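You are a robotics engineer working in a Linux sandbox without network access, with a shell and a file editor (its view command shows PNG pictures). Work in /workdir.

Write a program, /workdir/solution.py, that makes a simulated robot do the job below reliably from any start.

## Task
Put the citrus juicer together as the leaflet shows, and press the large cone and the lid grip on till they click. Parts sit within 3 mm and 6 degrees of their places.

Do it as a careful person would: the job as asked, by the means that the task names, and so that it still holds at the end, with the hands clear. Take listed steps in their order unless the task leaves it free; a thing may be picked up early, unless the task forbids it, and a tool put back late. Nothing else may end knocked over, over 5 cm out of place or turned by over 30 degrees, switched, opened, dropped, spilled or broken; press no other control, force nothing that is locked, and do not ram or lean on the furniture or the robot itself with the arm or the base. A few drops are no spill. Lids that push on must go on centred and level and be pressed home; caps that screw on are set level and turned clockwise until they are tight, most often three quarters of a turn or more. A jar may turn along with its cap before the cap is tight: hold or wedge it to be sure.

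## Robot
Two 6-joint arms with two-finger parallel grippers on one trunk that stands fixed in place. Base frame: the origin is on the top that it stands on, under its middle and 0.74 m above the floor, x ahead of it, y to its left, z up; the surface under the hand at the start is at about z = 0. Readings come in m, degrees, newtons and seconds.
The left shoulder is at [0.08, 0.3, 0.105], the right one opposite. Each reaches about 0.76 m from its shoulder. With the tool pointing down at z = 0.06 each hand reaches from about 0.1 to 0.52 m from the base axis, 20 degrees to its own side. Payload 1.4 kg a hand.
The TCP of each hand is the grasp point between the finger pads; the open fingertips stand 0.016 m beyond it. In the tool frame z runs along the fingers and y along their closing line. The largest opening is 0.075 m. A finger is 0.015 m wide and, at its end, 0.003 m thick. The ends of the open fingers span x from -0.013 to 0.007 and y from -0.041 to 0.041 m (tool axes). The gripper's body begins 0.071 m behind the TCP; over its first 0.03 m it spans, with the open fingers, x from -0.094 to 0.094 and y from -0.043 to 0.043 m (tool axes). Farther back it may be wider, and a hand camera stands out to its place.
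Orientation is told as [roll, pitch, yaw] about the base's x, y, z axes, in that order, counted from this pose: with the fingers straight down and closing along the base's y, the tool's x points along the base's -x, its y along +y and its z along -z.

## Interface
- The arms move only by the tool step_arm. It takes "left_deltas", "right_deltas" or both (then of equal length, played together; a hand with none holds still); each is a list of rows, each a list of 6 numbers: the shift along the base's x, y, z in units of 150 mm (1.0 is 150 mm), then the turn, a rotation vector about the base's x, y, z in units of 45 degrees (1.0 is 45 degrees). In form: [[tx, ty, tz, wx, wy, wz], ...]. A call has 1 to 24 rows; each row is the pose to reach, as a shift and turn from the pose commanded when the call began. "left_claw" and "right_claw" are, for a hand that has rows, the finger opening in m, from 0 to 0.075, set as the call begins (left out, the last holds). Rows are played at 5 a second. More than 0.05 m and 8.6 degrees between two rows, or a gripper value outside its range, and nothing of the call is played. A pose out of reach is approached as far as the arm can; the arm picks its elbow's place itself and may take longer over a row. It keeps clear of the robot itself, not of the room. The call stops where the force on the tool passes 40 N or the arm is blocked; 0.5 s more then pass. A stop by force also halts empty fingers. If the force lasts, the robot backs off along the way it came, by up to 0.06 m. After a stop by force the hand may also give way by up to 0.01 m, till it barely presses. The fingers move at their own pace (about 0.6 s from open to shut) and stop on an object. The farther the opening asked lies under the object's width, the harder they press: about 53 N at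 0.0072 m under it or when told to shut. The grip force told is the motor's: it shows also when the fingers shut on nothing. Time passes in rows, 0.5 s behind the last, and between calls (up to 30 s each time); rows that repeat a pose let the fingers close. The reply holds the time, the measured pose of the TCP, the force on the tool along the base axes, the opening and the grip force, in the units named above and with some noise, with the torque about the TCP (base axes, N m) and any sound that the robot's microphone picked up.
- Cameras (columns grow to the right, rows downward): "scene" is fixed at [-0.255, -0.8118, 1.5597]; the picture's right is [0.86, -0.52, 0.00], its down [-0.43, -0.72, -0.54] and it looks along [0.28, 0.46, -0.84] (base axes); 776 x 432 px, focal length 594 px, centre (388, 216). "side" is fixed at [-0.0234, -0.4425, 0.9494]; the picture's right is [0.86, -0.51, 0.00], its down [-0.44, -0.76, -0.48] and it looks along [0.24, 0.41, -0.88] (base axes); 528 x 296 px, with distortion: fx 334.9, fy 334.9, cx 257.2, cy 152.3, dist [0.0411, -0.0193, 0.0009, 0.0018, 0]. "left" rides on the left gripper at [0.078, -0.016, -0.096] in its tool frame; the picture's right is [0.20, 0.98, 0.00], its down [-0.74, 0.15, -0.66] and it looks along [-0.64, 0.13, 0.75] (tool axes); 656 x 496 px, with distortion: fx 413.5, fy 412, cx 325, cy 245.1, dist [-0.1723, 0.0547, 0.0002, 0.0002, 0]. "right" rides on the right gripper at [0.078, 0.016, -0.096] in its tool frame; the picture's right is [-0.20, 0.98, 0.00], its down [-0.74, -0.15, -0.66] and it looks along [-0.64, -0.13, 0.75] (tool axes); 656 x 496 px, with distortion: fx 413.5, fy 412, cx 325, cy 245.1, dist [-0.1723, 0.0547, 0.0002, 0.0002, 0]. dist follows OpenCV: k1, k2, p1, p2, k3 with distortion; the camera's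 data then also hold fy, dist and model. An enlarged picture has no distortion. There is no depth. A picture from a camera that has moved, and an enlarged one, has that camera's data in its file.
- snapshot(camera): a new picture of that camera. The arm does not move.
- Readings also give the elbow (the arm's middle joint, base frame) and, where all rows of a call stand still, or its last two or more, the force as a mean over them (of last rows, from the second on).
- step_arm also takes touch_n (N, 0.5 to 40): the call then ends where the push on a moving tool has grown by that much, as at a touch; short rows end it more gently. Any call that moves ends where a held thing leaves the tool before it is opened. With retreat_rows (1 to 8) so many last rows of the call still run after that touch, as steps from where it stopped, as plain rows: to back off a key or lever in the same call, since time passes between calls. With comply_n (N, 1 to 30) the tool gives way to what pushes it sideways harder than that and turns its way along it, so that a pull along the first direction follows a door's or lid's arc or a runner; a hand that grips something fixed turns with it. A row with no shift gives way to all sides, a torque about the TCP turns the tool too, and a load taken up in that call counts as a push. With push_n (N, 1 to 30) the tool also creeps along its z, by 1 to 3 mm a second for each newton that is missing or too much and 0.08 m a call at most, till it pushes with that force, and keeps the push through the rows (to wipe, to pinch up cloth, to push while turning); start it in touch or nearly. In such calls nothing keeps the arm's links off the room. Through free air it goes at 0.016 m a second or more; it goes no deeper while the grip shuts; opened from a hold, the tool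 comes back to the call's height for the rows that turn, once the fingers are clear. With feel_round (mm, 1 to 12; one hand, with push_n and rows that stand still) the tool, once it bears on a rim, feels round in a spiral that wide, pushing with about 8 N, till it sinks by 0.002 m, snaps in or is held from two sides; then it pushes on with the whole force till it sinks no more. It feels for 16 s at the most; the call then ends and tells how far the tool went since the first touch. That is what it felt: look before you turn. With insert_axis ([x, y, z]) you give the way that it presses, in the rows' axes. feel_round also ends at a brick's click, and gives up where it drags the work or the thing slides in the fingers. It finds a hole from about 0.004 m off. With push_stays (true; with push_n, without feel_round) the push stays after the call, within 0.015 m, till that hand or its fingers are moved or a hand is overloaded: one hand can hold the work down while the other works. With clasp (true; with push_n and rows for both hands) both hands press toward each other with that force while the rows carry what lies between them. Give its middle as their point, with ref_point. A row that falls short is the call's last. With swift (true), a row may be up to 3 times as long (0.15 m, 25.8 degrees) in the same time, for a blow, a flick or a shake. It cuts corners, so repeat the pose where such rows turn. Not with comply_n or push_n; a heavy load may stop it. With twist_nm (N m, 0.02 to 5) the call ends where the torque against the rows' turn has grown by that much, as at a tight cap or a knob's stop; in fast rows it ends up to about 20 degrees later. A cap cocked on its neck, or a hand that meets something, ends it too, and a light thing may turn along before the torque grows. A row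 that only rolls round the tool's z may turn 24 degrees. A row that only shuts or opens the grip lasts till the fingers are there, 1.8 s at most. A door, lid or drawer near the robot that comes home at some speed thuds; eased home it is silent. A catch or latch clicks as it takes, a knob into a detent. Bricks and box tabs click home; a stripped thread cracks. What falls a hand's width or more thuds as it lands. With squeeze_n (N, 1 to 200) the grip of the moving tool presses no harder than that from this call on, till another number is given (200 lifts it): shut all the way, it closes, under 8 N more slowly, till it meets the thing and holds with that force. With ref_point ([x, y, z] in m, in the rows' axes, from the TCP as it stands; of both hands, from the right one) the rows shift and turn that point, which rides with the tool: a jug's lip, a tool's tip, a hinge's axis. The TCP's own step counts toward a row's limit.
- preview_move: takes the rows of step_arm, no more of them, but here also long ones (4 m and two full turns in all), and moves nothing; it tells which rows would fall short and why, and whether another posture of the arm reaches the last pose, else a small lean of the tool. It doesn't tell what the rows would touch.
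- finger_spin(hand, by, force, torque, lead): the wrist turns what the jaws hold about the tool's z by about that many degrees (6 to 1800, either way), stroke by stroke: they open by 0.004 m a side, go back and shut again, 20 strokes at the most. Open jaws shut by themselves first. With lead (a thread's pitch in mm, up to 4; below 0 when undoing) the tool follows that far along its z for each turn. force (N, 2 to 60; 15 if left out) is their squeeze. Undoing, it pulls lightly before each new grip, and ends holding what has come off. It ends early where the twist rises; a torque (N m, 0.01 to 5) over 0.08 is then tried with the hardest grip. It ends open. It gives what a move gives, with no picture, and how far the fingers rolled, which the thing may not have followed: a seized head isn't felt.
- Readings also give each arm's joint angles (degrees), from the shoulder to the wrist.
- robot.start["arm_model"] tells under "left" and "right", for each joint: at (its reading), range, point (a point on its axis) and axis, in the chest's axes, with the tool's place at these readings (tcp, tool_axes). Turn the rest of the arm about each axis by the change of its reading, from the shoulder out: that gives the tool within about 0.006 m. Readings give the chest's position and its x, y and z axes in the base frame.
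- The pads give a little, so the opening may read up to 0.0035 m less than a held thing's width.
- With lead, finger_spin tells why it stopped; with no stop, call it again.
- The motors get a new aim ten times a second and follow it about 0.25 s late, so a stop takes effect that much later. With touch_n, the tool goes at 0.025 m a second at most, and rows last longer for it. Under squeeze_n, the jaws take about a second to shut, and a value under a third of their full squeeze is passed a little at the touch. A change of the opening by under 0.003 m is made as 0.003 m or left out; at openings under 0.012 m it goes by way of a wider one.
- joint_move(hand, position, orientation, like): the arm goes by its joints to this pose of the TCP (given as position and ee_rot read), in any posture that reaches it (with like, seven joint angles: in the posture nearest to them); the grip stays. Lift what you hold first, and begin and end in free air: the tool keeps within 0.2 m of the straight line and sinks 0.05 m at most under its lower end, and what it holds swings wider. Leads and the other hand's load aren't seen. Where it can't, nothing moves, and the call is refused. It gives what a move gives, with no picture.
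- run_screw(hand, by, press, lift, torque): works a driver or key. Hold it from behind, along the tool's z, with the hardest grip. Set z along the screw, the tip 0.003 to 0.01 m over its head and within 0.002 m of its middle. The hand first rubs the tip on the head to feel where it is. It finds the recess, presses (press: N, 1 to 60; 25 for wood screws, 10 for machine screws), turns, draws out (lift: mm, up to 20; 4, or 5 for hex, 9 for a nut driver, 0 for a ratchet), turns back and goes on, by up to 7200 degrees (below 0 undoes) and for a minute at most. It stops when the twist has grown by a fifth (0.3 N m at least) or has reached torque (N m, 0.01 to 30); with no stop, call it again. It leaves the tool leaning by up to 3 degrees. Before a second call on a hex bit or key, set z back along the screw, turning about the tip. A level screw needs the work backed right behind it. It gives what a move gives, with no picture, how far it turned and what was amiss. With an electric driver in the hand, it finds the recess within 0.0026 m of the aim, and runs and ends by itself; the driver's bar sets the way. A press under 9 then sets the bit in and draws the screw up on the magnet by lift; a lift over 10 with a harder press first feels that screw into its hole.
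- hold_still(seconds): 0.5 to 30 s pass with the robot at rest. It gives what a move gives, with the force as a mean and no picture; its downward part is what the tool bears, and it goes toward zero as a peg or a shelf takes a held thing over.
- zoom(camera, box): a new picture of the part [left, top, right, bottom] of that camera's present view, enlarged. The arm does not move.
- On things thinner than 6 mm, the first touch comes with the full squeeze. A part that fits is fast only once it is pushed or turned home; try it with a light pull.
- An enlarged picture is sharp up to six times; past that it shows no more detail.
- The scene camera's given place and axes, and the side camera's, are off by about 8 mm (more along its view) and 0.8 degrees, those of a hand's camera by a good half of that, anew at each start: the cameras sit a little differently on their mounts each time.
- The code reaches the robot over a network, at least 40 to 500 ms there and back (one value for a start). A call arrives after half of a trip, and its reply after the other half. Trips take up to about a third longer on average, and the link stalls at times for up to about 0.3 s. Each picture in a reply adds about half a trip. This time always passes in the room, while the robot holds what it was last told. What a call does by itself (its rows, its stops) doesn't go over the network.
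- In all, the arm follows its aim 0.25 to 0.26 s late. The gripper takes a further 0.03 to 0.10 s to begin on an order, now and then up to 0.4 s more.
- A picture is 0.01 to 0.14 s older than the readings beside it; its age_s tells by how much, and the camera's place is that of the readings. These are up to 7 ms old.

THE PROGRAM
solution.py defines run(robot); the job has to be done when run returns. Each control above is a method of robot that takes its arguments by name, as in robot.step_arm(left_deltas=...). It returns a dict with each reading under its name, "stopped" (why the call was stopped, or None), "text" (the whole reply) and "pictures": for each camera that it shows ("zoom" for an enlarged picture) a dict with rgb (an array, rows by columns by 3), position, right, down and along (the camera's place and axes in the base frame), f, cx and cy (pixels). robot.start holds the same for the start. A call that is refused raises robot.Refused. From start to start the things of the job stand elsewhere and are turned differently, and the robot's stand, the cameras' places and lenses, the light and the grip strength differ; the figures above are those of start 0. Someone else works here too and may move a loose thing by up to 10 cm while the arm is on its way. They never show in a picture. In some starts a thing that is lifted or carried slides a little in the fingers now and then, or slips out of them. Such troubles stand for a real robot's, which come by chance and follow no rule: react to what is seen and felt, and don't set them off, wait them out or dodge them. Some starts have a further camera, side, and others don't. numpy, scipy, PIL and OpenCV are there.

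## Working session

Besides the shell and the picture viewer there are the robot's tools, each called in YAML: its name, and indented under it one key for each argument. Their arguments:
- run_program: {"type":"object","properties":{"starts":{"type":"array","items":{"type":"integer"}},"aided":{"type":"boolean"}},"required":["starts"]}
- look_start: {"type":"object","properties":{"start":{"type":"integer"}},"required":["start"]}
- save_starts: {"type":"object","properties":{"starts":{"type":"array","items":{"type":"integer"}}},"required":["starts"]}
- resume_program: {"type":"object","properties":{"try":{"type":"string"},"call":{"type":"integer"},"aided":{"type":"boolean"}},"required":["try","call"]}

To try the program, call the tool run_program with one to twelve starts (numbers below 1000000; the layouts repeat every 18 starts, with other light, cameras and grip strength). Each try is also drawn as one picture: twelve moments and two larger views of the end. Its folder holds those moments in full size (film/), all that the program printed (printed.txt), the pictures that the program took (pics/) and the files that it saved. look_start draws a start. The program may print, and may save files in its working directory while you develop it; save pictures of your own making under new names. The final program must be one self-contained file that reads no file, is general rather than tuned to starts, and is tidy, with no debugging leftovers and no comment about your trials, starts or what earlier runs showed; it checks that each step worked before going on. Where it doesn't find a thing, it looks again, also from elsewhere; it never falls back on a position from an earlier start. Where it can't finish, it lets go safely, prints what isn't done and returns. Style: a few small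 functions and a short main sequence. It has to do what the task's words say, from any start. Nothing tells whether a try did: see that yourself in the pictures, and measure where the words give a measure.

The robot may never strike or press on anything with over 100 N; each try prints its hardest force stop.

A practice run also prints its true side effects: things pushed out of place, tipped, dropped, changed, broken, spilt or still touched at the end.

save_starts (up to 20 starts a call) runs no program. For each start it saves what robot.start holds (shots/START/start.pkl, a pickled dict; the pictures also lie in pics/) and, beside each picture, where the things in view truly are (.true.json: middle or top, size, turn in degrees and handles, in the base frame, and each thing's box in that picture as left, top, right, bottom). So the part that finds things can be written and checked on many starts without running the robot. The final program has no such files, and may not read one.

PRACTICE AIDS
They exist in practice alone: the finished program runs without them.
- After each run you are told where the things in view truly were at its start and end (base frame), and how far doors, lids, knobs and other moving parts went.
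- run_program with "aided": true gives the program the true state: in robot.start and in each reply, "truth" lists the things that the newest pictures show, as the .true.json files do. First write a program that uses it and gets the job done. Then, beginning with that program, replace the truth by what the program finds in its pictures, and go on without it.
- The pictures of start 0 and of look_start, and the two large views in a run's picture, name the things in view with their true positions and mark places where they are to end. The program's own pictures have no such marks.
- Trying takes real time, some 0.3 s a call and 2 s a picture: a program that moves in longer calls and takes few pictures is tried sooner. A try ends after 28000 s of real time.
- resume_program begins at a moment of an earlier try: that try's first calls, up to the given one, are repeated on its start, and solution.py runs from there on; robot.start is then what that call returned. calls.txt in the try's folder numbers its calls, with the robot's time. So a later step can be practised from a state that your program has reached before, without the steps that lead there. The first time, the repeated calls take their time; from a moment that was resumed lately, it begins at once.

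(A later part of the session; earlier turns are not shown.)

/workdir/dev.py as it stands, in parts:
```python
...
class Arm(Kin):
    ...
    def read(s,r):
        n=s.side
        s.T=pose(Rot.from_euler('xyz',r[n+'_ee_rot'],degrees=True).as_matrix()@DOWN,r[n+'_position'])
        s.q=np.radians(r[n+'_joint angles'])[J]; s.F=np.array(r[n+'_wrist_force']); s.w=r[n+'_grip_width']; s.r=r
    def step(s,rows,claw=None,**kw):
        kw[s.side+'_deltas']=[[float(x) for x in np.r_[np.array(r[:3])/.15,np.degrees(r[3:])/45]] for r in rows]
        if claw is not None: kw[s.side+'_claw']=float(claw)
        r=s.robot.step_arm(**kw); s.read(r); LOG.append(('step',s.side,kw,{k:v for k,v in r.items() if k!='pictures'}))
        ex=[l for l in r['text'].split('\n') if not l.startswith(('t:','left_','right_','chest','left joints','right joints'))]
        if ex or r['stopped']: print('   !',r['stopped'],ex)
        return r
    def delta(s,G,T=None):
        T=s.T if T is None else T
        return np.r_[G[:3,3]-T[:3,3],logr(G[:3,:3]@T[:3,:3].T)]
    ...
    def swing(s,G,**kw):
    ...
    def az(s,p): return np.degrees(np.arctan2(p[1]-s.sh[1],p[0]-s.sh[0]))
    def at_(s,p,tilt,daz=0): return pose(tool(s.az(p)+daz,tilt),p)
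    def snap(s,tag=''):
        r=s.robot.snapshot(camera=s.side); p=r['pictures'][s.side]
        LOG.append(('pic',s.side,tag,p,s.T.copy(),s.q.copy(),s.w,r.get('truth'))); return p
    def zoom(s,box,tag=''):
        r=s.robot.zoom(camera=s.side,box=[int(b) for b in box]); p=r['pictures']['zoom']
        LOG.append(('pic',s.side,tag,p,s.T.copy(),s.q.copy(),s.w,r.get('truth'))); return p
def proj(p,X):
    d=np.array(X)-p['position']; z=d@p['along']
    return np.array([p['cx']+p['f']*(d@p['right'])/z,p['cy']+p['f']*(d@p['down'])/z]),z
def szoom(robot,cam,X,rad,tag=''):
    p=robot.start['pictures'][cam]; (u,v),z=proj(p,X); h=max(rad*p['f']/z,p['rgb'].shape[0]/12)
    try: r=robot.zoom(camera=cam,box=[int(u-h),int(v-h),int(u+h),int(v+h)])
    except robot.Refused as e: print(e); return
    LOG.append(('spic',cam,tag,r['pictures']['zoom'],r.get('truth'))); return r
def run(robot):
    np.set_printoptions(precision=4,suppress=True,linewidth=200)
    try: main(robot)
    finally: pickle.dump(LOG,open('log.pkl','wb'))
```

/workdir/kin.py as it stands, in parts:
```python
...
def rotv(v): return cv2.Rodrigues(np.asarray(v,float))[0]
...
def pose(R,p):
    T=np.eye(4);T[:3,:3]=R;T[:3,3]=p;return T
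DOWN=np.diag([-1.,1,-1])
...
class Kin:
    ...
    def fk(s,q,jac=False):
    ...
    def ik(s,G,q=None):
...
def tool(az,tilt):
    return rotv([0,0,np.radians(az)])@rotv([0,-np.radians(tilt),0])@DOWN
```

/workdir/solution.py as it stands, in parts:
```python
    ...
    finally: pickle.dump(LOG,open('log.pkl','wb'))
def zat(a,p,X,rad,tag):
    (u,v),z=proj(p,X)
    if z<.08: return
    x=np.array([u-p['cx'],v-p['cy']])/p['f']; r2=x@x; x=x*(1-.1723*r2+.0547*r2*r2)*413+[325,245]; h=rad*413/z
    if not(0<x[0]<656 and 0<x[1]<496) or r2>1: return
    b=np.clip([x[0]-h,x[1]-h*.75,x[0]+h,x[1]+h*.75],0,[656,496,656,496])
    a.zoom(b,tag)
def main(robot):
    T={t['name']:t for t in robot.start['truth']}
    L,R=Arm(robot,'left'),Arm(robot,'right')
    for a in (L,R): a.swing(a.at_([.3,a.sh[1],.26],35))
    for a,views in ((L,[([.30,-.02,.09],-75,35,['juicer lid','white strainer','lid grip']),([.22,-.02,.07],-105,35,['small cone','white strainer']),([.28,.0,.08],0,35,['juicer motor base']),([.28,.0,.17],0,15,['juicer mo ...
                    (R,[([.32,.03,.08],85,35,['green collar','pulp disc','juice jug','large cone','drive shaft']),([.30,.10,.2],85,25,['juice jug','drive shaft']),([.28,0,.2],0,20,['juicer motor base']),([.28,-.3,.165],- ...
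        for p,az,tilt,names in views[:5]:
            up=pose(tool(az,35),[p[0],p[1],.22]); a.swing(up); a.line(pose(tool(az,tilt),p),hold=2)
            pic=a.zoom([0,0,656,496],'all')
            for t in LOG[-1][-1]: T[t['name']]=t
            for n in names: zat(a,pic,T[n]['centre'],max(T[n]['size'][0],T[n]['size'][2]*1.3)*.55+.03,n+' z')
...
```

View /workdir/v/a.png

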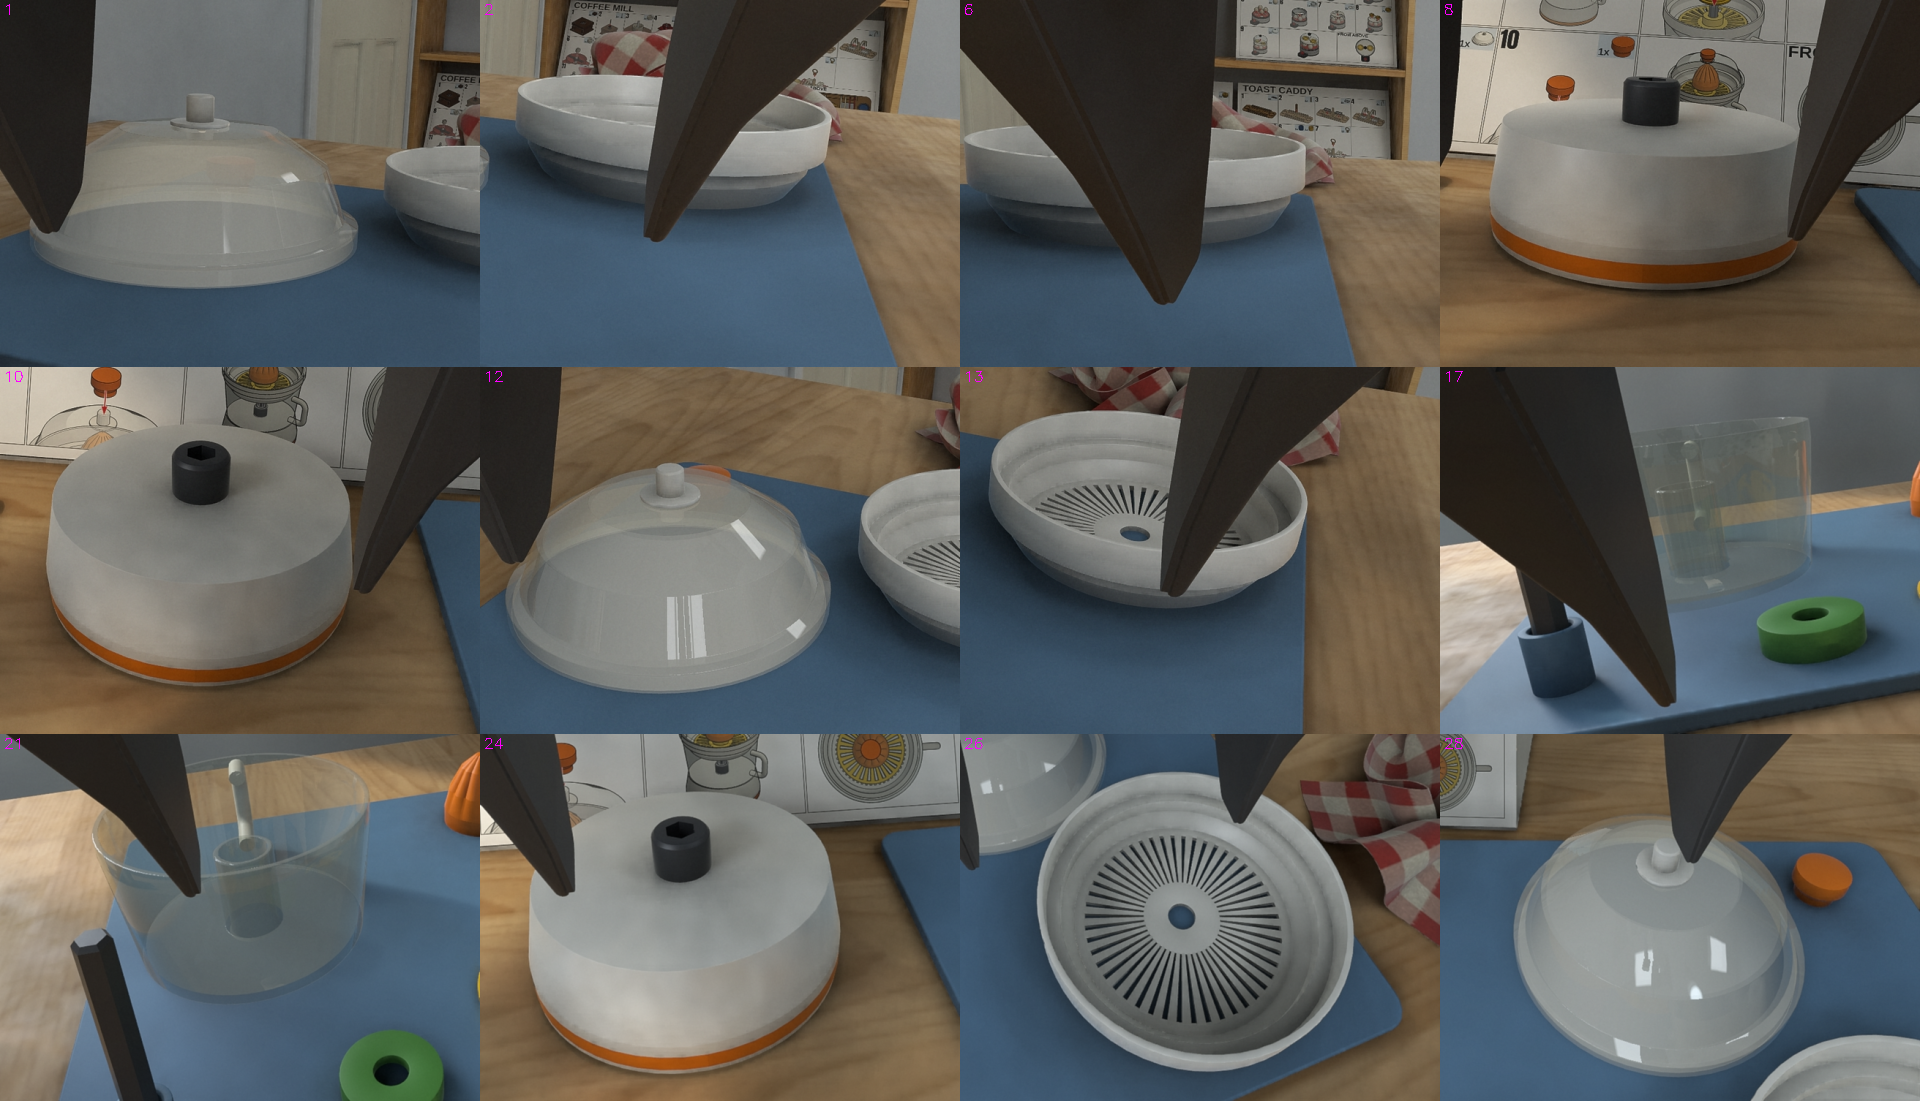

